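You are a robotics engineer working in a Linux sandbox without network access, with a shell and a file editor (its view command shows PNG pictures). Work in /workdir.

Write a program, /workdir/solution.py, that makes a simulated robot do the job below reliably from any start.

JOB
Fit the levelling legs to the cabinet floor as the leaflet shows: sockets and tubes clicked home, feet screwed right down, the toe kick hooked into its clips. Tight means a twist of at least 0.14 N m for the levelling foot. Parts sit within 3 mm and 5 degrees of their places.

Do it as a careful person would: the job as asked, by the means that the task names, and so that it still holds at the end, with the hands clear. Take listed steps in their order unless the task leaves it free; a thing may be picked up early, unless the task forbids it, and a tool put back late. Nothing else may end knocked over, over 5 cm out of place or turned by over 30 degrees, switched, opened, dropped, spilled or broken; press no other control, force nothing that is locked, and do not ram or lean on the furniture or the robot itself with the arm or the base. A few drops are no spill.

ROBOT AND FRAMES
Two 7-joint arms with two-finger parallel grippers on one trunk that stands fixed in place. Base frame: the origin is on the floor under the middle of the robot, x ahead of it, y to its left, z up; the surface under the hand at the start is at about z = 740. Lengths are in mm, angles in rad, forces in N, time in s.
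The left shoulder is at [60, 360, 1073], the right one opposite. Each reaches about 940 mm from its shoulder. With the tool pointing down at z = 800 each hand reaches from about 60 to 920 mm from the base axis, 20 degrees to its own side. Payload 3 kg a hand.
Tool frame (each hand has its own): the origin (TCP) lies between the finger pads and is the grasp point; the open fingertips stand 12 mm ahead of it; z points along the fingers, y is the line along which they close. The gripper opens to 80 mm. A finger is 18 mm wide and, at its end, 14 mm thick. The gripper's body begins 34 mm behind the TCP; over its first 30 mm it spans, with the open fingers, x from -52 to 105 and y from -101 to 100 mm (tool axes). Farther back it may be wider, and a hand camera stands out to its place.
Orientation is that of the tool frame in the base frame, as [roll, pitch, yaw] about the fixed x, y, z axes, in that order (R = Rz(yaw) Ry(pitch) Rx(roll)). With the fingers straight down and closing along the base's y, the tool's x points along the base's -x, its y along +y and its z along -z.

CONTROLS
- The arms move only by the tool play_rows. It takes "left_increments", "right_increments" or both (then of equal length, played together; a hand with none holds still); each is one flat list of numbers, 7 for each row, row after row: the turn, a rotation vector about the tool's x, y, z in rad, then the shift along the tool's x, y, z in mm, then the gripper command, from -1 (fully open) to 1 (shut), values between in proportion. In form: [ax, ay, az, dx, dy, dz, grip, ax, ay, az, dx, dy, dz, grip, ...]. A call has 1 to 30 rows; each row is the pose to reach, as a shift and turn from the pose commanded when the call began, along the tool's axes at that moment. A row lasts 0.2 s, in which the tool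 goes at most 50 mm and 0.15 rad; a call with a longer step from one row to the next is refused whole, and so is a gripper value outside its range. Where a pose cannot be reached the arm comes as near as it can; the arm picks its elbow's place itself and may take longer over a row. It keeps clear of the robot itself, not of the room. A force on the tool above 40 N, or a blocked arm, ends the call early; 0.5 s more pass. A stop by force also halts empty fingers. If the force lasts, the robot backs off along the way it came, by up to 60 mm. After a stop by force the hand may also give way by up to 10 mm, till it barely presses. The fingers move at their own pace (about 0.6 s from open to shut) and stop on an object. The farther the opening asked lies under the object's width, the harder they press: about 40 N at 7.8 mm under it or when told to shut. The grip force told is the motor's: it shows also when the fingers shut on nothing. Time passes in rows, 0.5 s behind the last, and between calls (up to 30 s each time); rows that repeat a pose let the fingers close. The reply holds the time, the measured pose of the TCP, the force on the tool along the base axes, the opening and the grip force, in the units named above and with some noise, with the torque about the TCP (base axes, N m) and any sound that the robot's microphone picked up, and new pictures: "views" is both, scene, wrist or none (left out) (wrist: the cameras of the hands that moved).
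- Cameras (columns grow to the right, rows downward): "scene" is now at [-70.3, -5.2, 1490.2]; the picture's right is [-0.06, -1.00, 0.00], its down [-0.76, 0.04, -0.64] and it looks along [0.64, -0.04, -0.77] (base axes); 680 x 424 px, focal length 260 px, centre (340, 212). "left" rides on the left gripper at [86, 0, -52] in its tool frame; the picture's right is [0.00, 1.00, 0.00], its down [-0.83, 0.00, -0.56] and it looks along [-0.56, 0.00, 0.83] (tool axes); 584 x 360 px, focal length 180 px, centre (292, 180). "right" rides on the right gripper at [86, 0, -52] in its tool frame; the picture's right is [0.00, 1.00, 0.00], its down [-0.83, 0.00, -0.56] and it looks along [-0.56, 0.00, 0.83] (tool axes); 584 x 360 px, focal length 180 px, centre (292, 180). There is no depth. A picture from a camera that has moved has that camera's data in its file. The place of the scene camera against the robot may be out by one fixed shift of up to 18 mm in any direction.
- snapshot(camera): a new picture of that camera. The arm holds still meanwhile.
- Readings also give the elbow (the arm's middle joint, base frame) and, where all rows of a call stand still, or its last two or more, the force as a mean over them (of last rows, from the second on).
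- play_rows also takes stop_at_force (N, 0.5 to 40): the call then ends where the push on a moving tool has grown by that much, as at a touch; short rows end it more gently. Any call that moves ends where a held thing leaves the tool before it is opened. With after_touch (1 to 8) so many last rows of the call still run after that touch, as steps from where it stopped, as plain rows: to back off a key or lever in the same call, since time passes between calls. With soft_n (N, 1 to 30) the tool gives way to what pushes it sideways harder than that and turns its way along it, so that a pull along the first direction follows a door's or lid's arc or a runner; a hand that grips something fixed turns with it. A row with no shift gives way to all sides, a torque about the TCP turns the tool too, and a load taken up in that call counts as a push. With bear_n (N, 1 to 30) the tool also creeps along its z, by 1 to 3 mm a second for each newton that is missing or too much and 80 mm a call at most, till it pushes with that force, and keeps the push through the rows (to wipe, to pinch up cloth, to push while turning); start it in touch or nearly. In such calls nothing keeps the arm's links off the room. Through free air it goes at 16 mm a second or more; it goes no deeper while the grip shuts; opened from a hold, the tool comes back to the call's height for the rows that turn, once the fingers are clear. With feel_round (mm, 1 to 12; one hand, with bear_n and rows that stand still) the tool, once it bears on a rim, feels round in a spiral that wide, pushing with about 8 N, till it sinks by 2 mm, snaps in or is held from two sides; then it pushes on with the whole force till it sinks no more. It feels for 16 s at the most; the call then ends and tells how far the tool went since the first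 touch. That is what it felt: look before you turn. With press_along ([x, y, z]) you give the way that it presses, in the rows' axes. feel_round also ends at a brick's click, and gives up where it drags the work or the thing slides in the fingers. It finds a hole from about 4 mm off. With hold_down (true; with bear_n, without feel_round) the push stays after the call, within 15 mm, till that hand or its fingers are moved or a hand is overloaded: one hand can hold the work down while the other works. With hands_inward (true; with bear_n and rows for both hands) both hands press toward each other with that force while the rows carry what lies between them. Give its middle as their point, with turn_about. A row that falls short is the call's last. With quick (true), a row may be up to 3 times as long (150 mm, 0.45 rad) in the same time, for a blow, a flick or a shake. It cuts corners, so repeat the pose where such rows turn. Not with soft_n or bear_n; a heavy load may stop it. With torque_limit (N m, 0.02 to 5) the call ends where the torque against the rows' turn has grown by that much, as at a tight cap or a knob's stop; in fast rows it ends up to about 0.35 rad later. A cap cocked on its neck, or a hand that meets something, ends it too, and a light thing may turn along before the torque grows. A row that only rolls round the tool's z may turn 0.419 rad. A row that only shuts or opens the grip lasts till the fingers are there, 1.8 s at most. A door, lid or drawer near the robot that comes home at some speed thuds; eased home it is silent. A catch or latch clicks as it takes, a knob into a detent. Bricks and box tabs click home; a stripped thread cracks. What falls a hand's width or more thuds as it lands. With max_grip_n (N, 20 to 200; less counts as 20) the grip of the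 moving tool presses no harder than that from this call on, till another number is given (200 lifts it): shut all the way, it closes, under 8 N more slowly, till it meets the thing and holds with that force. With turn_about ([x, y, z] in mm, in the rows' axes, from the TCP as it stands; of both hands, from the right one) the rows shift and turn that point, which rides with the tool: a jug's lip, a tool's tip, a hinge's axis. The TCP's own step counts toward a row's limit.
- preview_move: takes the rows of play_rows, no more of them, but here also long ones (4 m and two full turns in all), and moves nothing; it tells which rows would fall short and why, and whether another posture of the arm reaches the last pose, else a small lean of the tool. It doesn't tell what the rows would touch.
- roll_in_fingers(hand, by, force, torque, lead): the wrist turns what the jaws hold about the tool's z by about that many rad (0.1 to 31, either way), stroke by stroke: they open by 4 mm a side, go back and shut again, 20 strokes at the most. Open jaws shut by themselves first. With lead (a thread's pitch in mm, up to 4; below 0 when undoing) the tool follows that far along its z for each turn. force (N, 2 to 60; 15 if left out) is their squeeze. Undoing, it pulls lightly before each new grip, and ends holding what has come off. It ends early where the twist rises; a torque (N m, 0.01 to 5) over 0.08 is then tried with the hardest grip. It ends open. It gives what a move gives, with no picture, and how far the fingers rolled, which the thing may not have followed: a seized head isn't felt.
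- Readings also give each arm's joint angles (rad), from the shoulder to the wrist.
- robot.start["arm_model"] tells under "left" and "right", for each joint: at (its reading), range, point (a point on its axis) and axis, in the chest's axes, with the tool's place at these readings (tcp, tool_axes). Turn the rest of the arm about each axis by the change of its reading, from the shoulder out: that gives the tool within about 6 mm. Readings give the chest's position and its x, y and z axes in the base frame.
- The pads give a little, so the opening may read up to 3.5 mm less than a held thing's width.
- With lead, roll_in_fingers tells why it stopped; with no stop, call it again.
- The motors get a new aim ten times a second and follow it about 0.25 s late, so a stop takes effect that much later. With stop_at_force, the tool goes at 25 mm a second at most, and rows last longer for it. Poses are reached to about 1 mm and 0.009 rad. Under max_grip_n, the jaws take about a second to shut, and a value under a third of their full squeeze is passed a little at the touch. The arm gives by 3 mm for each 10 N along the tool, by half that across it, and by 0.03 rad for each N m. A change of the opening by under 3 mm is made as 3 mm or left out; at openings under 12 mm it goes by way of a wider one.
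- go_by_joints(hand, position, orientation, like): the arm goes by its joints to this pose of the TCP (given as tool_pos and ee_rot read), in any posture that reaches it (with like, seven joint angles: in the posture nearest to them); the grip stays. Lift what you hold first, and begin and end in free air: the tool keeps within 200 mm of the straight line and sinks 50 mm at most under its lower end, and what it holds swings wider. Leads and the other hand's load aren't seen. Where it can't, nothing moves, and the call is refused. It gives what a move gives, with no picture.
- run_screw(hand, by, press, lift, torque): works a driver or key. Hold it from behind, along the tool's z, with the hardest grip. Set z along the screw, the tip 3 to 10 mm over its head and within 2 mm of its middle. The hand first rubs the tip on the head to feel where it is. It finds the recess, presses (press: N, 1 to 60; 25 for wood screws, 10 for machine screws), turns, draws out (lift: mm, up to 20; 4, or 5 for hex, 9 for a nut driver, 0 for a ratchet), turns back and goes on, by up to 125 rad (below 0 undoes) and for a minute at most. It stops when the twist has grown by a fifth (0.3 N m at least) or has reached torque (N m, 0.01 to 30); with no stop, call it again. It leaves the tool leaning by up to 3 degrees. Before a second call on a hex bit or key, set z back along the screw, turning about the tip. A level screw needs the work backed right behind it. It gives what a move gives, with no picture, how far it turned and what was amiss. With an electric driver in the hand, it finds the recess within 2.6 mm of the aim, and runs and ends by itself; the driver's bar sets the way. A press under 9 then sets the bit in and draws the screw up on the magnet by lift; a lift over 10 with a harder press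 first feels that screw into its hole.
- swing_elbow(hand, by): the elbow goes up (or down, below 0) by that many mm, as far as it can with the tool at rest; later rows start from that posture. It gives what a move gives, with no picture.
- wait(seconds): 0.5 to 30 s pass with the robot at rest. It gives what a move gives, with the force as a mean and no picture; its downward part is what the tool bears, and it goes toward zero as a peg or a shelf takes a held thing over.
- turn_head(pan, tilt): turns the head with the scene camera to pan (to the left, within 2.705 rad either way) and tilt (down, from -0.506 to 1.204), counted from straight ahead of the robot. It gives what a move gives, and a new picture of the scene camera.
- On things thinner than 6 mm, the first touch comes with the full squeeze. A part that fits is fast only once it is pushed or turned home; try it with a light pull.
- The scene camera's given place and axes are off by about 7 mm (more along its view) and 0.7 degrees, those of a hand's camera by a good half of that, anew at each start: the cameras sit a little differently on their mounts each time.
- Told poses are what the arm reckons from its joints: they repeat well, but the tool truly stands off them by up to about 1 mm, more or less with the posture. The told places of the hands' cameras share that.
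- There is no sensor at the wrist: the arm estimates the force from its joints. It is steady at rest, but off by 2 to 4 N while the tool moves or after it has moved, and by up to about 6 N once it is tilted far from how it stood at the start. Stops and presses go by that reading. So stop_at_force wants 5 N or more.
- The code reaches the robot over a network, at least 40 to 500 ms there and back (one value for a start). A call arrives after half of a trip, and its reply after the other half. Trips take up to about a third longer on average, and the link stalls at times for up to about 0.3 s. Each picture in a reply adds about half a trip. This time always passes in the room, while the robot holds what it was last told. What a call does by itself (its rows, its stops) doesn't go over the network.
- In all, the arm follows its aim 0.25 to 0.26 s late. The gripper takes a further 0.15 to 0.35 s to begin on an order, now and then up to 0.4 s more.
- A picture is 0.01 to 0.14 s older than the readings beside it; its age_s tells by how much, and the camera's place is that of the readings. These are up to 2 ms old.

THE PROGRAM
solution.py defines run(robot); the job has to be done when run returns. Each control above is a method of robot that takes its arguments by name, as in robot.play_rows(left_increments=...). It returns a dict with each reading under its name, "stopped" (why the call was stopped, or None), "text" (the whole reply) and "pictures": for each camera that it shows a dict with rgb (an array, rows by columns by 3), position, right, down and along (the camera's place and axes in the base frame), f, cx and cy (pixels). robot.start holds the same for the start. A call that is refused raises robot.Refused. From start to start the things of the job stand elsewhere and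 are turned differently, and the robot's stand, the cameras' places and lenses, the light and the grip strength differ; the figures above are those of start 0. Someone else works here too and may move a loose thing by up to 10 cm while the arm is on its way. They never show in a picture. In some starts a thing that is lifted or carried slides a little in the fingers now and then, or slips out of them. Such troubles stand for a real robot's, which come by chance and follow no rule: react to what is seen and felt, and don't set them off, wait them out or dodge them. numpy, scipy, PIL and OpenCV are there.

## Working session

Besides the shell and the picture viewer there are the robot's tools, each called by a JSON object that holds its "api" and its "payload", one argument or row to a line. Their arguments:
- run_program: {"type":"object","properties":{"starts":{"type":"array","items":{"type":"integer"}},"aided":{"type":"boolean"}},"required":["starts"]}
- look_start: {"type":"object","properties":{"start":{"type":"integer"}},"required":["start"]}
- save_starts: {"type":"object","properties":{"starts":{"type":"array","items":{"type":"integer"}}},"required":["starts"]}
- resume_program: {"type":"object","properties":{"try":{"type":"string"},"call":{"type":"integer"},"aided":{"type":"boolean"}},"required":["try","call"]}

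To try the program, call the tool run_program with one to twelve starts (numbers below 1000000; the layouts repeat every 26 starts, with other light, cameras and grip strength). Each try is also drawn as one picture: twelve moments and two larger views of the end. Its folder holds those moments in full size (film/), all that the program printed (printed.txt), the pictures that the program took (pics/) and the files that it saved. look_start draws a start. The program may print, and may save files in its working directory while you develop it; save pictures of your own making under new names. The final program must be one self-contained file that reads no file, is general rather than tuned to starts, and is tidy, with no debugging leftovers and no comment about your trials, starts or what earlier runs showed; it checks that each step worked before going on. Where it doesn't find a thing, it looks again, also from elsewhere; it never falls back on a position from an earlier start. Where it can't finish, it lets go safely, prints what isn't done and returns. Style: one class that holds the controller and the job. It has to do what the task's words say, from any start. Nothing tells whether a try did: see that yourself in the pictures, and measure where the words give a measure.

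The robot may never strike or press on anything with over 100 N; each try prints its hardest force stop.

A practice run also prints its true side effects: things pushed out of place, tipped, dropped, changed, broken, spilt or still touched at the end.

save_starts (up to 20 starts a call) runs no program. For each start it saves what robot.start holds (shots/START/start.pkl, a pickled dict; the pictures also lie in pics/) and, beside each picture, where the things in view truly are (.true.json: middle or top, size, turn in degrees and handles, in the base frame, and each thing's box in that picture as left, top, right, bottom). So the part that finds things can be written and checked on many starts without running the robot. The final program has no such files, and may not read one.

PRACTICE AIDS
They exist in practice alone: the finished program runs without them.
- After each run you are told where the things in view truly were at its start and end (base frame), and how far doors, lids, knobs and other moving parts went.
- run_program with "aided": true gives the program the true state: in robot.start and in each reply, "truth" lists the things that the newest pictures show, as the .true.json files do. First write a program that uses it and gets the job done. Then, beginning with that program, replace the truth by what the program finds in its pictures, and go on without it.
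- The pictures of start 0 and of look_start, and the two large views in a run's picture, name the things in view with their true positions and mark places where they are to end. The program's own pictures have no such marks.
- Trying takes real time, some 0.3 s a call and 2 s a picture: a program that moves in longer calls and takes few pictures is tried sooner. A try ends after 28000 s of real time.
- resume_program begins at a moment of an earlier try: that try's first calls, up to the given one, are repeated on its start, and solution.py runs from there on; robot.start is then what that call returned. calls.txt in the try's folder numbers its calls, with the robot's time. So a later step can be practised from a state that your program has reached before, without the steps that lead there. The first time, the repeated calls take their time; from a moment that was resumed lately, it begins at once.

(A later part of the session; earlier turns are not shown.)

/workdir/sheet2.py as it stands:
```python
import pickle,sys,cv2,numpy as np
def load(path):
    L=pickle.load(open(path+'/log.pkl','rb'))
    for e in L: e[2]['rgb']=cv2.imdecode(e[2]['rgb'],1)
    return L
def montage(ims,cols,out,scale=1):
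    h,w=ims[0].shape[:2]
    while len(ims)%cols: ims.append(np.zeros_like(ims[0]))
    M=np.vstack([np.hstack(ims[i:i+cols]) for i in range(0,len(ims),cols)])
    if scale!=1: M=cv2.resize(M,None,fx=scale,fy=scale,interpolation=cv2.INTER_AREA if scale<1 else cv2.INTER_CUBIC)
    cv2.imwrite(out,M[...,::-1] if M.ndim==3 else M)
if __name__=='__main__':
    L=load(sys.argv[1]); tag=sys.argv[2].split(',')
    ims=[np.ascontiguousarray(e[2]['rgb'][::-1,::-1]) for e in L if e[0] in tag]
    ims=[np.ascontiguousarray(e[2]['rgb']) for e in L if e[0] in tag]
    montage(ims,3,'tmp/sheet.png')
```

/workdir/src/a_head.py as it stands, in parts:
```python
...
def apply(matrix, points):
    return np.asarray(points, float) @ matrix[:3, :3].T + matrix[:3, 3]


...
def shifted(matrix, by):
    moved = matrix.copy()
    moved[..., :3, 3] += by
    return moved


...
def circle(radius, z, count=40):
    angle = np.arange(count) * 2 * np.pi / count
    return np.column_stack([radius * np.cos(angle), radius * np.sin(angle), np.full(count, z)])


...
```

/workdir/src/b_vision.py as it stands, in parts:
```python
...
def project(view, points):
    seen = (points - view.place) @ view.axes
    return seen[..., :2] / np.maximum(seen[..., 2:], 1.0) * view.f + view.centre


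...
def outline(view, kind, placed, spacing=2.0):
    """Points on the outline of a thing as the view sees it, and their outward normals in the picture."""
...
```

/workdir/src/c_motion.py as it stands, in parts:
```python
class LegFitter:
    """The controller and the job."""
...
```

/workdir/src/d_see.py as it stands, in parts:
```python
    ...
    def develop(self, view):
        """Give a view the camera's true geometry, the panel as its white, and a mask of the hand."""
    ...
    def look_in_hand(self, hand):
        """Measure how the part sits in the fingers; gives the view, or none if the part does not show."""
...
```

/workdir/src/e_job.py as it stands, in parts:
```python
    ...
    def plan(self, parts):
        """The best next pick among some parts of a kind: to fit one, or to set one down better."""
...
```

```bash
cd /workdir; ls runs/012_start0 | head -60 | tr '\n' ' '; head -130 runs/012_start0/printed.txt | cut -c1-260
```

```text
calls.txt film film.png pics printed.txt solution.py state_0073.pkl state_0107.pkl state_0143.pkl state_0177.pkl state_0205.pkl state_0265.pkl state_0321.pkl state_0330.pkl state_0365.pkl state_0422.pkl state_0428.pkl state_0462.pkl state_0499.pkl state_0536.pkl state_0572.pkl state_0609.pkl state_0637.pkl state_0691.pkl state_0730.pkl state_0766.pkl state_0797.pkl state_0823.pkl state_0875.pkl state_0929.pkl state_0984.pkl state_1039.pkl state_1094.pkl state_1149.pkl state_1204.pkl state_1259.pkl state_1314.pkl state_1369.pkl state_1415.pkl state_1461.pkl state_1473.pkl trace.txt views.pkl   [40 51s] calibrate right off[-0.1  0.  -0.1] mount[-0.2  1.1  5.9  5.4 -1.5  3.2] panel[611.1  -9.7 757. ]
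  [73 94s] calibrate left off[ 0.3  0.2 -0.1] mount[-0.3 -0.5  1.5 -4.1 -6.1  2.7] panel[611.1  -9.7 757. ]
  [73 94s] find_parts c1 s1 c0 s2 t93v2 f59 t90v0 s3 f2 f6 f58 s18 t90v0 t81v5
  [73 94s] plan left socket at[612. 414. 758.] t1 lean1 gap12 cost2 -> fit
  [80 124s] confirm True socket t2 v0.0 err[ 1.1 -0.1 -2.1] dt2
  [93 143s] look_in_hand moved 2.1mm 2.7deg w40.3 err[ 2.1  0.5 -2.2] dt1
  [97 166s] slide_in True leg3 h7.5
  [107 180s] click_home True
  [107 180s] plan left socket at[754. 411. 758.] t3 lean3 gap12 cost2 -> fit
  [114 200s] confirm True socket t3 v0.0 err[ 0.8 -0.3 -1.5] dt3
  [123 214s] look_in_hand moved 2.0mm 4.3deg w40.6 err[ 1.3  0.2 -1.7] dt1
  [131 226s] slide_in True leg1 h8.1
  [143 242s] click_home True
  [143 242s] plan left socket at[642. 246. 765.] t2 lean2 gap10 cost3 -> fit
  [150 256s] confirm True socket t2 v0.0 err[ 1.7 -0.4 -2. ] dt3
  [163 272s] look_in_hand moved 0.1mm 0.7deg w40.3 err[ 2.8  0.2 -2.3] dt-2
  [171 300s] slide_in True leg2 h7.1
  [177 308s] click_home True
  [177 308s] plan left socket at[782. 258. 759.] t18 lean8 gap12 cost22 -> rest t0 lean9 at[677. -10.]
  [184 323s] confirm True socket t18 v0.0 err[ 1.5  0.2 -1.8] dt4
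  [197 342s] look_in_hand moved 2.6mm 5.3deg w41.5 err[ 1.3 -0.1 -2. ] dt1
  [205 355s] plan right socket at[677. -10. 778.] t0 lean0 gap12 cost2 -> fit
  [215 373s] confirm True socket t0 v0.0 err[ 1.7  0.9 -1.4] dt0
  [228 388s] look_in_hand moved 6.1mm 3.2deg w40.3 err[ 4.5 -0.1 -4.2] dt2
  [234 400s] slide_in True leg0 h5.0
  [244 415s] click_home True
  [250 427s] confirm False tube t90 v0.0 err[ 1.7 -0.2 -1.7] dt1
  [253 434s] confirm True tube t91 v1.0 err[ 1.9 -0.1 -1.6] dt1
  [256 440s] confirm True tube t90 v0.2 err[ 1.   0.2 -1.6] dt1
  [259 442s] confirm True tube t90 v0.2 err[ 0.9  0.2 -1.6] dt1
  [262 445s] confirm False tube t90 v0.2 err[ 0.9  0.2 -1.6] dt1
  [265 448s] confirm True tube t89 v0.1 err[ 0.9  0.2 -1.5] dt-1
  [265 448s] plan right tube at[425. 276. 753.] t89 lean29 gap12 cost26 -> rest t0 lean59 at[502. -10.]
  [274 467s] confirm False tube t89 v0.1 err[-71.1 -70.8  -1.5] dt-1
  [274] pick LOST
  [321 526s] find_parts c1 c0 f0 t90v0 t90v0 f6 t87v3 f60 t88v2 f58
  [321 526s] recover None
  [324 536s] confirm False tube t90 v0.0 err[ 1.5 -0.  -1.4] dt1
  [327 543s] confirm True tube t91 v1.0 err[ 1.7  0.1 -1.3] dt1
  [330 548s] confirm True tube t90 v1.5 err[ 0.8 -0.6 -2.3] dt1
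  [330 548s] plan left tube at[488. 425. 753.] t90 lean30 gap9 cost27 -> rest t0 lean59 at[502. -10.]
  [337 558s] confirm True tube t88 v4.5 err[ 1.5 -0.9 -1.4] dt-1
  [351 578s] look_in_hand moved 0.3mm 0.8deg w29.0 err[ 1.6  1.2 -2.5] dt-0
  [365 597s] plan right tube at[502. -10. 793.] t0 lean0 gap12 cost3 -> fit
  [375 616s] confirm False tube t0 v4.5 err[ 7.2 -4.5 -1. ] dt0
  [375] pick LOST
  [422 672s] find_parts c0 c1 f0 f59 t0v6 t90v0 f6 t91v2 t84v3 f58
  [422 672s] recover None
  [425 681s] confirm False tube t90 v0.0 err[ 1.5  0.  -1.3] dt0
  [428 688s] confirm True tube t90 v1.0 err[ 1.6 -0.  -1.1] dt1
  [428 688s] plan right tube at[496.  -4. 792.] t0 lean0 gap12 cost3 -> fit
  [437 705s] confirm True tube t0 v7.5 err[ 1.1  1.1 -1.9] dt1
  [446 717s] look_in_hand moved 0.6mm 2.1deg w29.3 err[ 2.1  0.8 -1.7] dt1
  [450 725s] slide_in True leg0 h42.3
  [462 740s] click_home True
  [462 740s] plan left tube at[498. 347. 752.] t91 lean31 gap7 cost29 -> rest t0 lean59 at[502. -10.]
  [471 756s] confirm True tube t88 v5.4 err[ 2.6 -0.7 -1.7] dt-1
  [485 775s] look_in_hand moved 0.3mm 1.9deg w28.8 err[ 1.3  1.1 -1.8] dt-0
  [499 794s] plan right tube at[502. -10. 793.] t0 lean0 gap12 cost3 -> fit
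  [509 813s] confirm True tube t1 v6.9 err[ 1.1  0.3 -1. ] dt1
  [518 825s] look_in_hand moved 0.6mm 2.2deg w29.5 err[ 1.3  0.1 -1.5] dt1
  [524 834s] slide_in True leg3 h43.0
  [536 851s] click_home True
  [536 851s] plan left tube at[572. 298. 754.] t84 lean24 gap2 cost36 -> rest t0 lean59 at[501.  -9.]
  [546 869s] confirm True tube t84 v6.0 err[ 0.8  1.6 -1. ] dt-5
  [560 888s] look_in_hand moved 0.7mm 6.0deg w29.0 err[ 1.   1.3 -2.2] dt1
  [572 905s] plan right tube at[501.  -9. 793.] t0 lean0 gap12 cost3 -> fit
  [582 924s] confirm True tube t0 v7.5 err[ 1.1  1.1 -1. ] dt1
  [595 941s] look_in_hand moved 0.4mm 3.1deg w28.8 err[ 1.3 -0.1 -1.1] dt2
  [599 949s] slide_in True leg2 h42.6
  [609 963s] click_home True
  [609 963s] plan left tube at[557. 221. 754.] t90 lean0 gap12 cost43 -> rest t89 lean0 at[721.  -9.]
  [618 978s] confirm True tube t90 v1.9 err[ 1.3 -0.1 -1.5] dt1
  [627 992s] look_in_hand moved 7.2mm 3.4deg w28.6 err[ 2.9 -3.6 -5.6] dt4
  [637 1007s] plan left tube at[721.  -9. 772.] t89 lean30 gap6 cost30 -> rest t0 lean59 at[501. -10.]
  [644 1016s] confirm False tube t89 v1.9 err[-0.1 -4.6 -1. ] dt-0
  [644] pick LOST
  [691 1075s] find_parts c0 c0 f1 f6 t89v2 f60 f58
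  [691 1075s] recover None
  [691 1075s] plan left tube at[723.  -3. 772.] t89 lean29 gap5 cost30 -> rest t0 lean59 at[501. -10.]
  [700 1092s] confirm True tube t88 v4.9 err[ 1.8  0.3 -1.1] dt-1
  [714 1111s] look_in_hand moved 5.4mm 5.5deg w28.6 err[-0.1 -0.6 -5.4] dt5
  [730 1131s] plan left tube at[501. -10. 793.] t0 lean0 gap12 cost3 -> fit
  [737 1142s] confirm True tube t1 v7.9 err[-2.  -1.  -1.8] dt1
  [750 1160s] look_in_hand moved 0.2mm 0.8deg w28.8 err[ 2.4 -0.2 -2. ] dt-0
  [754 1184s] slide_in True leg1 h42.0
  [766 1200s] click_home True
  [766 1200s] plan right clip at[ 493. -225.  748.] t0 lean0 gap10 cost4 -> fit
  [775 1214s] confirm True clip t0 v0.0 err[ 1.3  0.1 -1.4] dt1 dyaw1
  [788 1232s] look_in_hand moved 1.6mm 0.8deg w38.9 err[ 1.8  0.6 -1.6] dt-0 dyaw0
  [792 1239s] slide_in True leg3 h38.0
  [797 1246s] plan left clip at[ 538. -344.  748.] t0 lean40 gap3 cost34 -> rest t0 lean39 at[632. -66.]
  [807 1265s] confirm True clip t0 v0.0 err[ 1.3 -0.3 -0.5] dt0 dyaw1
   REFUSED 814 go_by_joints it found no way there; nothing moved
  [814 1274s] travel False
  [816 1275s] look_in_hand moved 1.2mm 2.3deg w37.7 err[ 1.8 -0.  -1.5] dt2 dyaw0
   !! 817 1279s play_rows l  16x[-126.  -286.    41.8    1. ] -> [603.7, -145.1, 822.2] F[1.9, -2.5, 2.4] w37.7 ['stops so far: 2, the hardest at 40 N', 'stopped in row 13 (left hand): the force on the tool passed its limit at 40 N (the readings are from after
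  [817 1279s] reach False
  [823 1287s] plan left clip at[632. -66. 766.] t0 lean0 gap7 cost6 -> fit
  [829 1299s] undisturbed False
  [829] pick LOST
  [875 1354s] find_parts f0 f7 f59 f58 c0
  [875 1354s] recover None
  [875 1354s] plan right clip at[ 617. -168.  762.] t0 lean0 gap2 cost13 -> fit
  [882 1367s] confirm False clip t0 v0.0 err[ 1.5 -2.   1.7] dt-23 dyaw-0
  [882] pick LOST
  [929 1426s] find_parts f1 f6 f60 f57 c0
  [929 1426s] recover None
  [929 1426s] plan right clip at[ 617. -165.  763.] t0 lean0 gap3 cost11 -> fit
  [937 1440s] confirm False clip t0 v0.0 err[-0.2  0.4  2.5] dt-22 dyaw-8
  [937] pick LOST
  [984 1500s] find_parts f1 f60 f6 f59 c1
  [984 1500s] recover None
  [984 1500s] plan right clip at[ 618. -166.  763.] t1 lean1 gap3 cost11 -> fit
  [992 1514s] confirm False clip t1 v0.0 err[ 1.9 -0.2  2.2] dt-21 dyaw1
  [992] pick LOST
  [1039 1572s] find_parts f1 f60 f6 f57 c0
  [1039 1572s] recover None
  [1039 1572s] plan right clip at[ 617. -168.  763.] t0 lean0 gap3 cost10 -> fit
  [1047 1587s] confirm False clip t0 v0.0 err[ 1.4 -2.1  2.8] dt-22 dyaw1
  [1047] pick LOST
  [1094 1644s] find_parts f0 f6 f60 f58 c0
  [1094 1644s] recover None
  [1094 1644s] plan right clip at[ 618. -166.  761.] t0 lean0 gap2 cost14 -> fit
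  [1102 1660s] confirm False clip t0 v0.0 err[0.7 0.2 1. ] dt-22 dyaw-9
  [1102] pick LOST
  [1149 1718s] find_parts f0 f6 f59 f58 c1
  [1149 1718s] recover None
  [1149 1718s] plan right clip at[ 617. -167.  763.] t1 lean1 gap4 cost10 -> fit
  [1157 1733s] confirm False clip t1 v0.0 err[ 1.5 -0.9  2.7] dt-22 dyaw1
```

```bash
cd /workdir && awk '$1>=74 && $1<=107' runs/012_start0/trace.txt | grep -v '^  ' | cut -c1-330; echo; awk '$1>=351 && $1<=366' runs/012_start0/trace.txt | grep -v '^  '| cut -c1-250; echo;  awk '$1>=808 && $1<=823' runs/012_start0/trace.txt | grep -v '^  '| cut -c1-420
```

```text
74 118s go_by_joints l   -> [613.3, 414.5, 892.6] F[-0.1, 0.8, -0.6] w79.9 
75 120s play_rows l  5x[ 0.   0.   0.  -0.7] -> [613.4, 414.4, 892.7] F[0.1, 0.8, -0.5] w66.0 
76 122s wait l   -> [613.4, 414.4, 892.7] F[0.2, 0.8, -0.5] w66.0 
78 123s play_rows l  4x[ 2.4 -0.1 75.4 -0.7] -> [612.1, 415.2, 817.7] F[1.1, 1.1, 1.7] w66.0 
79 124s wait l   -> [612.1, 415.1, 817.5] F[1.4, 1.1, 1.6] w66.0 
81 126s play_rows l  2x[ 0.1  0.3 23.6 -0.7] -> [611.9, 414.0, 794.1] F[1.2, 1.2, 2.2] w66.0 
82 127s wait l   -> [612.0, 414.1, 794.3] F[1.1, 1.3, 2.0] w66.0 
83 128s play_rows l  1x[ 0.2 -0.5  0.4 -0.7] -> [612.1, 415.1, 793.3] F[0.8, 1.0, 1.2] w66.0 
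84 129s wait l   -> [612.1, 415.2, 793.2] F[0.9, 1.1, 1.2] w66.0 
85 130s play_rows l  1x[-0.8  0.1 -0.7 -0.7] -> [611.2, 414.5, 793.8] F[2.0, 1.3, 1.3] w66.0 
86 131s wait l   -> [611.2, 414.3, 793.8] F[2.0, 1.0, 1.3] w66.0 
87 132s play_rows l {'stop_at_force': 9} 4x[ 0.5  0.3 21.8 -0.7] -> [611.4, 414.2, 772.4] F[2.7, 0.8, 2.2] w66.0 
88 134s play_rows l  5x[0. 0. 0. 1.] -> [611.5, 414.1, 772.3] F[2.8, 0.4, 1.1] w40.3 
89 136s play_rows l  4x[ -0.9  -0.1 -25.    1. ] -> [611.6, 414.0, 797.7] F[3.5, -0.5, -1.1] w40.3 
90 137s play_rows l  5x[  -4.1   -0.6 -117.8    1. ] -> [610.6, 414.5, 915.6] F[2.0, 0.4, -0.5] w40.3 
91 142s go_by_joints l   -> [570.7, 90.2, 914.8] F[1.4, -0.2, 0.8] w40.3 
92 143s wait l   -> [570.7, 90.3, 914.7] F[1.4, -0.1, 1.3] w40.3 
94 145s play_rows l  6x[  2.8   0.2 118.4   1. ] -> [567.4, 89.6, 796.3] F[2.6, -1.5, 2.0] w40.3 
95 147s wait l   -> [567.9, 89.9, 796.1] F[2.4, -1.0, 1.7] w40.3 
96 148s play_rows l {'bear_n': 8} 6x[0. 0. 0. 1.] -> [568.4, 90.1, 787.3] F[3.2, -0.9, 0.2] w40.3 
97 166s play_rows l {'bear_n': 10, 'feel_round': 4} 8x[0. 0. 0. 1.] -> [568.1, 90.1, 778.3] F[4.3, -3.3, 8.1] w40.3 ['the left tool went since the first touch: [-0.3, 0.2, 0.0]']
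98 169s play_rows l {'bear_n': 30} 10x[0. 0. 0. 1.] -> [568.4, 89.7, 777.2] F[-1.9, 0.4, 29.6] w40.3 ['heard: snap']
99 170s wait l   -> [568.5, 89.7, 777.1] F[-2.0, 0.2, 29.4] w40.3 
100 171s play_rows l  3x[-0.4 -0.  -9.4  1. ] -> [568.4, 89.7, 777.2] F[5.7, -4.4, 9.6] w40.3 
101 172s wait l   -> [568.4, 89.7, 777.2] F[5.6, -4.3, 9.5] w40.3 
102 173s play_rows l  1x[-0.1  0.  -2.8  1. ] -> [568.4, 89.7, 777.2] F[8.2, -5.9, 2.9] w40.3 
103 174s wait l   -> [568.4, 89.7, 777.1] F[8.2, -5.8, 2.6] w40.3 
104 177s play_rows l  5x[ 0.   0.   0.  -0.5] -> [568.4, 89.6, 777.1] F[0.6, -1.1, 1.3] w58.3 
105 178s play_rows l  4x[  0.    0.  -45.   -0.5] -> [564.2, 91.6, 820.6] F[-0.3, 0.3, -1.6] w58.3 
106 179s wait l   -> [564.3, 91.5, 820.5] F[-0.2, 0.4, -1.6] w58.3 
107 180s play_rows l  3x[ -2.5   0.4 -72.1  -0.5] -> [564.1, 91.7, 892.0] F[1.5, -0.7, -0.9] w58.3 

352 580s play_rows l  7x[-79.6  -0.2  91.    1. ] -> [497.4, -12.1, 805.0] F[4.2, -2.4, 2.5] w29.0 ['stops so far: 1, the hardest at 40 N']
353 582s wait l   -> [496.6, -12.4, 804.8] F[3.8, -1.9, 2.2] w29.0 ['stops so far: 1, the hardest at 40 N']
354 582s play_rows l  1x[ 0.8  0.3 -0.6  1. ] -> [496.3, -12.4, 806.1] F[3.1, -1.9, 2.3] w29.0 ['stops so far: 1, the hardest at 40 N']
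355 584s wait l   -> [496.4, -12.4, 806.2] F[3.1, -2.0, 2.3] w29.0 ['stops so far: 1, the hardest at 40 N']
356 584s play_rows l  1x[-0.3  0.4  0.2  1. ] -> [497.6, -13.6, 806.3] F[2.6, -0.7, 2.0] w29.0 ['stops so far: 1, the hardest at 40 N']
357 586s wait l   -> [497.4, -13.3, 806.1] F[2.5, -0.5, 1.9] w29.0 ['stops so far: 1, the hardest at 40 N']
358 588s play_rows l {'stop_at_force': 6} 7x[-11.8  -0.9   6.2   1. ] -> [496.6, -13.1, 795.2] F[3.1, -2.4, 4.7] w29.0 ['stops so far: 1, the hardest at 40 N', "stopped in row 7 (left hand): the force on the tool changed by as much as was asked; the 
359 589s wait l   -> [496.6, -13.0, 795.2] F[3.0, -2.3, 4.5] w29.0 ['stops so far: 1, the hardest at 40 N']
360 590s play_rows l  1x[ 1.   0.  -0.6  1. ] -> [496.9, -13.0, 796.3] F[3.2, -2.7, 3.6] w29.0 ['stops so far: 1, the hardest at 40 N']
361 591s wait l   -> [496.9, -13.0, 796.3] F[3.2, -2.7, 3.6] w29.0 ['stops so far: 1, the hardest at 40 N']
362 593s play_rows l  5x[ 0.   0.   0.  -0.1] -> [496.4, -12.8, 796.2] F[2.9, -2.9, 3.6] w46.1 ['stops so far: 1, the hardest at 40 N']
363 594s play_rows l  4x[  0.    0.  -45.   -0.1] -> [462.1, -31.8, 818.1] F[2.8, -3.8, 2.3] w46.1 ['stops so far: 1, the hardest at 40 N']
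364 595s wait l   -> [462.2, -31.7, 818.0] F[2.6, -3.7, 2.4] w46.1 ['stops so far: 1, the hardest at 40 N']
365 597s play_rows l  4x[ 76.5   0.5 -43.1  -0.1] -> [461.7, -31.4, 906.0] F[2.5, -2.9, 2.3] w46.1 ['stops so far: 1, the hardest at 40 N']
366 603s go_by_joints l   -> [395.2, 294.5, 983.5] F[4.1, -1.3, 2.7] w46.1 ['stops so far: 1, the hardest at 40 N']

808 1266s play_rows l  2x[ 0.6  0.2 22.9 -0.3] -> [526.3, -337.5, 775.9] F[2.0, -0.3, 0.5] w50.6 ['stops so far: 1, the hardest at 40 N']
809 1267s wait l   -> [526.3, -337.2, 775.6] F[2.0, -0.5, 0.0] w50.6 ['stops so far: 1, the hardest at 40 N']
810 1269s play_rows l {'stop_at_force': 9} 4x[-0.4 -0.2 22.  -0.3] -> [537.9, -343.7, 758.7] F[2.2, -2.8, 0.2] w50.6 ['stops so far: 1, the hardest at 40 N']
811 1271s play_rows l  5x[0. 0. 0. 1.] -> [537.9, -343.6, 758.6] F[2.2, -2.9, 0.3] w37.7 ['stops so far: 1, the hardest at 40 N']
812 1272s play_rows l  4x[ 16.1  -0.1 -19.1   1. ] -> [538.2, -343.5, 782.8] F[5.2, -0.6, -0.7] w37.7 ['stops so far: 1, the hardest at 40 N']
813 1274s play_rows l  5x[ 74.4  -0.3 -88.4   1. ] -> [538.8, -343.8, 897.7] F[3.0, -3.9, -0.5] w37.7 ['stops so far: 1, the hardest at 40 N']
815 1275s wait l   -> [538.7, -343.8, 898.6] F[2.2, -3.5, -0.9] w37.7 ['stops so far: 1, the hardest at 40 N']
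817 1279s play_rows l  16x[-126.  -286.    41.8    1. ] -> [603.7, -145.1, 822.2] F[1.9, -2.5, 2.4] w37.7 ['stops so far: 2, the hardest at 40 N', 'stopped in row 13 (left hand): the force on the tool passed its limit at 40 N (the readings are from after the stop); the commanded pose is now the measured one']
818 1280s play_rows l {'stop_at_force': 6} 30x[-91.1 -35.7 -12.2   1. ] -> [603.2, -145.2, 822.2] F[2.9, -5.8, 1.4] w37.7 ['stops so far: 2, the hardest at 40 N', "stopped in row 3 (left hand): the force on the tool changed by as much as was asked; the commanded pose now lies on the row's line, as far along as the tool got"]
819 1281s wait l   -> [603.2, -145.5, 822.5] F[3.0, -4.3, 2.9] w37.7 ['stops so far: 2, the hardest at 40 N']
820 1283s play_rows l  5x[ 0.   0.   0.  -0.4] -> [603.2, -145.5, 822.4] F[3.6, -2.2, -1.1] w55.7 ['stops so far: 2, the hardest at 40 N']
821 1285s play_rows l  4x[ -0.    0.  -45.   -0.4] -> [601.1, -115.5, 855.3] F[2.0, -2.9, -1.2] w55.7 ['stops so far: 2, the hardest at 40 N']
822 1286s wait l   -> [601.2, -115.6, 855.2] F[1.9, -2.7, -1.4] w55.7 ['stops so far: 2, the hardest at 40 N']
823 1287s play_rows l  2x[ 26.1  -0.2 -30.4  -0.4] -> [600.5, -115.6, 895.8] F[3.3, -1.3, -1.8] w55.7 ['stops so far: 2, the hardest at 40 N']
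```

```bash
cd /workdir && cat > rv.py <<'EOF'
import pickle,time,sys,glob,re,os
exec(''.join(open('src/%s.py'%n).read() for n in('a_head','b_vision','c_motion','d_see','e_job')))
from sheet2 import montage
np.set_printoptions(precision=2,suppress=True,linewidth=190)
class Run:
    def __init__(s,path):
        s.path=path; s.V={v['n']:v for v in pickle.load(open(path+'/views.pkl','rb'))}
        s.ns=sorted(int(re.search(r'state_(\d+)',p).group(1)) for p in glob.glob(path+'/state_*'))
    def state(s,n):
        m=max([k for k in s.ns if k<=n] or [s.ns[0]]); S=LegFitter.__new__(LegFitter); vars(S).update(pickle.load(open(s.path+'/state_%04d.pkl'%m,'rb'))); return S
    def view(s,n,S=None):
        S=S or s.state(n); e=s.V[n]; d=S.offset[e['hand']]-e['offset']
        v=Record(hand=e['hand'],told=shifted(e['told'],d),f=e['f'],centre=e['centre'],tool=shifted(e['tool'],d),width=e['width'],raw=cv2.imdecode(e['jpg'],1),truth=e['truth'],n=n)
        return S.develop(v)
def draw(v,items,z=1,gain=150):
    im=cv2.resize(np.clip(v.rgb*gain,0,255).astype(np.uint8),None,fx=z,fy=z,interpolation=cv2.INTER_CUBIC)
    for i,(k,p) in enumerate(items):
        for u in project(v,outline(v,k,p,3)[0]):
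            if abs(u).max()<2000: cv2.circle(im,tuple(np.round((u+.5)*z-.5).astype(int).tolist()),0,[(0,255,0),(255,0,255),(0,200,255)][i%3],-1)
    return im
def crop(v,at,items,r=60,z=3,gain=150):
    u=project(v,np.array(at,float)); M=np.array([[1,0,z*r-u[0]*z],[0,1,z*r-u[1]*z]])
    return cv2.warpAffine(draw(v,items,z,gain),M,(2*r*z,2*r*z))
EOF
cat > q1.py <<'EOF'
exec(open('rv.py').read())
R=Run('runs/012_start0'); ims=[]
for n in [93,163,197,228,446,627,714,788]:
    S=R.state(n); v=R.view(n,S)
    kind='socket' if n<250 else 'tube' if n<766 else 'clip'
    p=S.plan([q for q in S.loose if q.kind==kind]); w=np.linalg.inv(p.grip.tool)
    S.held[v.hand]=Record(part=p.part,width=p.grip.width,within=w); S.look=lambda h:v; S.holding=lambda h:True
    S.look_in_hand(v.hand); w2=S.held[v.hand].within
    print(n,w[:3,3],w2[:3,3],w[:3,2],w2[:3,2])
    ims.append(crop(v,apply(v.tool,w[:3,3]),[(kind,v.tool@w),(kind,v.tool@w2)],r=70,z=3,gain=260))
montage(ims,4,'tmp/a.png')
EOF
python3 q1.py
```

```text
93 [-0.  0. 14.] [-2.13  0.01 13.79] [-0.  0. -1.] [-0.05  0.   -1.  ]
163 [-0.  0. 17.] [-0.06  0.02 17.13] [-0.  0. -1.] [ 0.01 -0.   -1.  ]
197 [-1.91  0.   14.83] [-4.49  0.01 14.54] [ 0.17  0.   -0.98] [ 0.08 -0.   -1.  ]
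228 [-0.  0. 11.] [-2.37 -0.   16.61] [-0.  0. -1.] [ 0.06 -0.   -1.  ]
446 [-0.  0. 12.] [-0.55 -0.13 12.13] [-0.  0. -1.] [ 0.04  0.   -1.  ]
627 [12.  0.  4.] [5.9  0.03 7.83] [ 1.  0. -0.] [ 1.   -0.    0.06]
714 [-20.78   0.    19.  ] [-26.15   0.04  19.95] [ 0.87  0.   -0.5 ] [ 0.91  0.   -0.41]
788 [ 0. -0. 10.] [-1.35 -0.76  9.54] [ 0. -0. -1.] [-0.01 -0.01 -1.  ]
```

View /workdir/tmp/a.png

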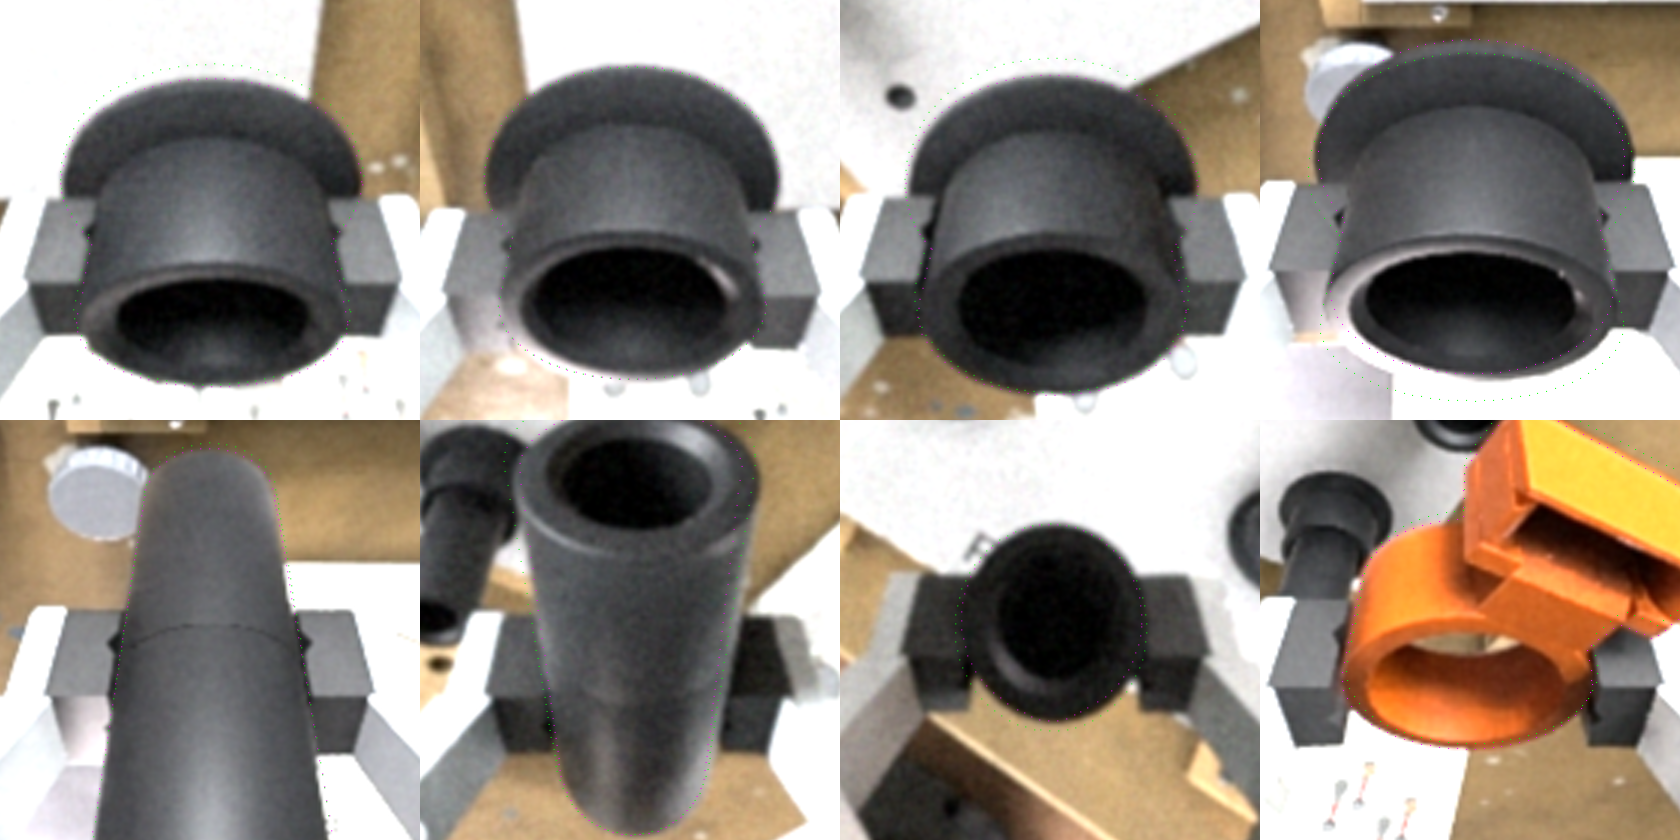

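```bash
cd /workdir && grep -n "stops so far: 1" runs/012_start0/trace.txt | head -1 | cut -c1-600; awk '$1>=163 && $1<=177' runs/012_start0/trace.txt | grep -v '^  ' | cut -c1-330;  awk '$1>=228 && $1<=244' runs/012_start0/trace.txt | grep -v '^  ' | cut -c1-330; sed -n 814,816p runs/012_start0/calls.txt | cut -c1-400; python3 -c "
import pickle
s=pickle.load(open('shots/0/start.pkl','rb'));print(s['arm_model']['left']['range'])"
```

```text
158:172 301s play_rows l {'bear_n': 30} 10x[0. 0. 0. 1.] -> [574.0, -109.4, 780.5] F[-0.3, 1.5, 2.9] w40.3 ['heard: snap', 'stops so far: 1, the hardest at 40 N', 'stopped in row 3 (left hand): the force on the tool passed its limit at 40 N (the readings are from after the stop); the commanded pose is now the measured one']
164 275s play_rows l  6x[  0.6  -1.  118.1   1. ] -> [570.8, -111.5, 799.1] F[0.6, -0.7, 0.9] w40.3 
165 276s wait l   -> [570.9, -111.4, 799.2] F[0.7, -0.7, 1.0] w40.3 
166 277s play_rows l  1x[-0.7  0.7 -0.6  1. ] -> [572.1, -110.2, 800.5] F[0.8, -0.7, 0.5] w40.3 
167 278s wait l   -> [572.0, -110.3, 800.3] F[0.8, -0.6, 0.6] w40.3 
168 279s play_rows l  1x[ 0.4 -0.4  0.5  1. ] -> [571.9, -110.2, 798.9] F[1.5, -0.9, 1.0] w40.3 
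169 280s wait l   -> [572.0, -110.2, 799.2] F[1.5, -0.9, 1.2] w40.3 
170 282s play_rows l {'bear_n': 8} 6x[0. 0. 0. 1.] -> [571.5, -110.7, 790.1] F[3.2, 0.1, 1.6] w40.3 
171 300s play_rows l {'bear_n': 10, 'feel_round': 4} 8x[0. 0. 0. 1.] -> [573.7, -109.5, 781.4] F[-2.0, 5.3, 10.9] w40.3 ['the left tool went since the first touch: [1.4, 1.0, -0.4]']
172 301s play_rows l {'bear_n': 30} 10x[0. 0. 0. 1.] -> [574.0, -109.4, 780.5] F[-0.3, 1.5, 2.9] w40.3 ['heard: snap', 'stops so far: 1, the hardest at 40 N', 'stopped in row 3 (left hand): the force on the tool passed its limit at 40 N (the readings are from after the stop); the commanded pose is now the measured one']
173 302s wait l   -> [573.9, -109.4, 780.5] F[-0.5, 0.8, 0.8] w40.3 ['stops so far: 1, the hardest at 40 N']
174 304s play_rows l  5x[ 0.   0.   0.  -0.5] -> [573.9, -109.5, 780.5] F[-0.3, 0.1, 0.4] w58.3 ['stops so far: 1, the hardest at 40 N']
175 305s play_rows l  4x[  0.    0.  -45.   -0.5] -> [574.5, -109.9, 825.5] F[2.1, -0.3, -1.0] w58.3 ['stops so far: 1, the hardest at 40 N']
176 307s wait l   -> [574.5, -109.9, 825.3] F[2.0, -0.3, -1.0] w58.3 ['stops so far: 1, the hardest at 40 N']
177 308s play_rows l  3x[  0.6   0.1 -66.9  -0.5] -> [574.4, -109.4, 892.1] F[0.9, -1.1, -0.7] w58.3 ['stops so far: 1, the hardest at 40 N']
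229 391s play_rows r  6x[  1.2   1.4 112.1   1. ] -> [700.5, -108.2, 799.0] F[0.5, -0.6, 0.6] w40.3 ['stops so far: 1, the hardest at 40 N']
230 392s wait r   -> [700.4, -108.3, 799.4] F[0.5, -0.7, 0.4] w40.3 ['stops so far: 1, the hardest at 40 N']
231 393s play_rows r  1x[-1.  -0.2 -0.   1. ] -> [701.1, -108.5, 799.0] F[0.6, 0.8, -0.1] w40.3 ['stops so far: 1, the hardest at 40 N']
232 394s wait r   -> [701.2, -108.4, 799.2] F[0.6, 0.9, -0.1] w40.3 ['stops so far: 1, the hardest at 40 N']
233 396s play_rows r {'bear_n': 8} 6x[0. 0. 0. 1.] -> [702.1, -108.0, 789.8] F[-1.3, -1.1, 7.8] w40.3 ['stops so far: 1, the hardest at 40 N']
234 400s play_rows r {'bear_n': 10, 'feel_round': 4} 8x[0. 0. 0. 1.] -> [704.3, -108.2, 778.8] F[-0.3, -1.4, 2.2] w40.3 ['the right tool went since the first touch: [2.0, 0.0, -11.0]', 'stops so far: 1, the hardest at 40 N', 'stopped in row 8 (right hand): it sank and bears again, or is held from two sides; the commanded pose is
235 403s play_rows r {'bear_n': 30} 10x[0. 0. 0. 1.] -> [704.1, -108.3, 777.0] F[-18.5, -7.5, 30.9] w40.3 ['heard: snap', 'stops so far: 1, the hardest at 40 N']
236 404s wait r   -> [704.2, -108.3, 777.0] F[-17.6, -8.1, 31.0] w40.3 ['stops so far: 1, the hardest at 40 N']
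237 406s play_rows r  3x[ 0.2 -0.  -9.9  1. ] -> [704.2, -108.3, 776.9] F[-4.8, -3.5, 11.1] w40.3 ['stops so far: 1, the hardest at 40 N']
238 407s wait r   -> [704.2, -108.3, 777.0] F[-9.0, -4.4, 12.9] w40.3 ['stops so far: 1, the hardest at 40 N']
239 408s play_rows r  1x[ 0.1 -0.  -3.9  1. ] -> [704.2, -108.3, 777.0] F[-2.6, -2.3, 3.2] w40.3 ['stops so far: 1, the hardest at 40 N']
240 409s wait r   -> [704.2, -108.3, 777.0] F[-1.7, -1.9, 2.4] w40.3 ['stops so far: 1, the hardest at 40 N']
241 411s play_rows r  5x[ 0.   0.   0.  -0.5] -> [704.2, -108.3, 777.0] F[-0.3, 0.1, 0.7] w58.3 ['stops so far: 1, the hardest at 40 N']
242 413s play_rows r  4x[  0.    0.  -45.   -0.5] -> [705.0, -108.6, 820.8] F[0.3, -1.2, -0.6] w58.3 ['stops so far: 1, the hardest at 40 N']
243 414s wait r   -> [705.4, -108.3, 821.0] F[0.9, -1.0, -0.2] w58.3 ['stops so far: 1, the hardest at 40 N']
244 415s play_rows r  3x[  1.4  -0.1 -71.3  -0.5] -> [705.2, -108.6, 892.9] F[1.2, -0.9, -0.2] w58.3 ['stops so far: 1, the hardest at 40 N']
814 1275.2 s wait
815 1275.3 s snapshot
816 1278.7 s play_rows
[[-2.86234, 2.86234], [-1.72788, 1.72788], [-2.86234, 2.86234], [0.10472, 3.03687], [-2.86234, 2.86234], [-0.57596, 3.12414], [-3.64774, 2.07694]]
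```

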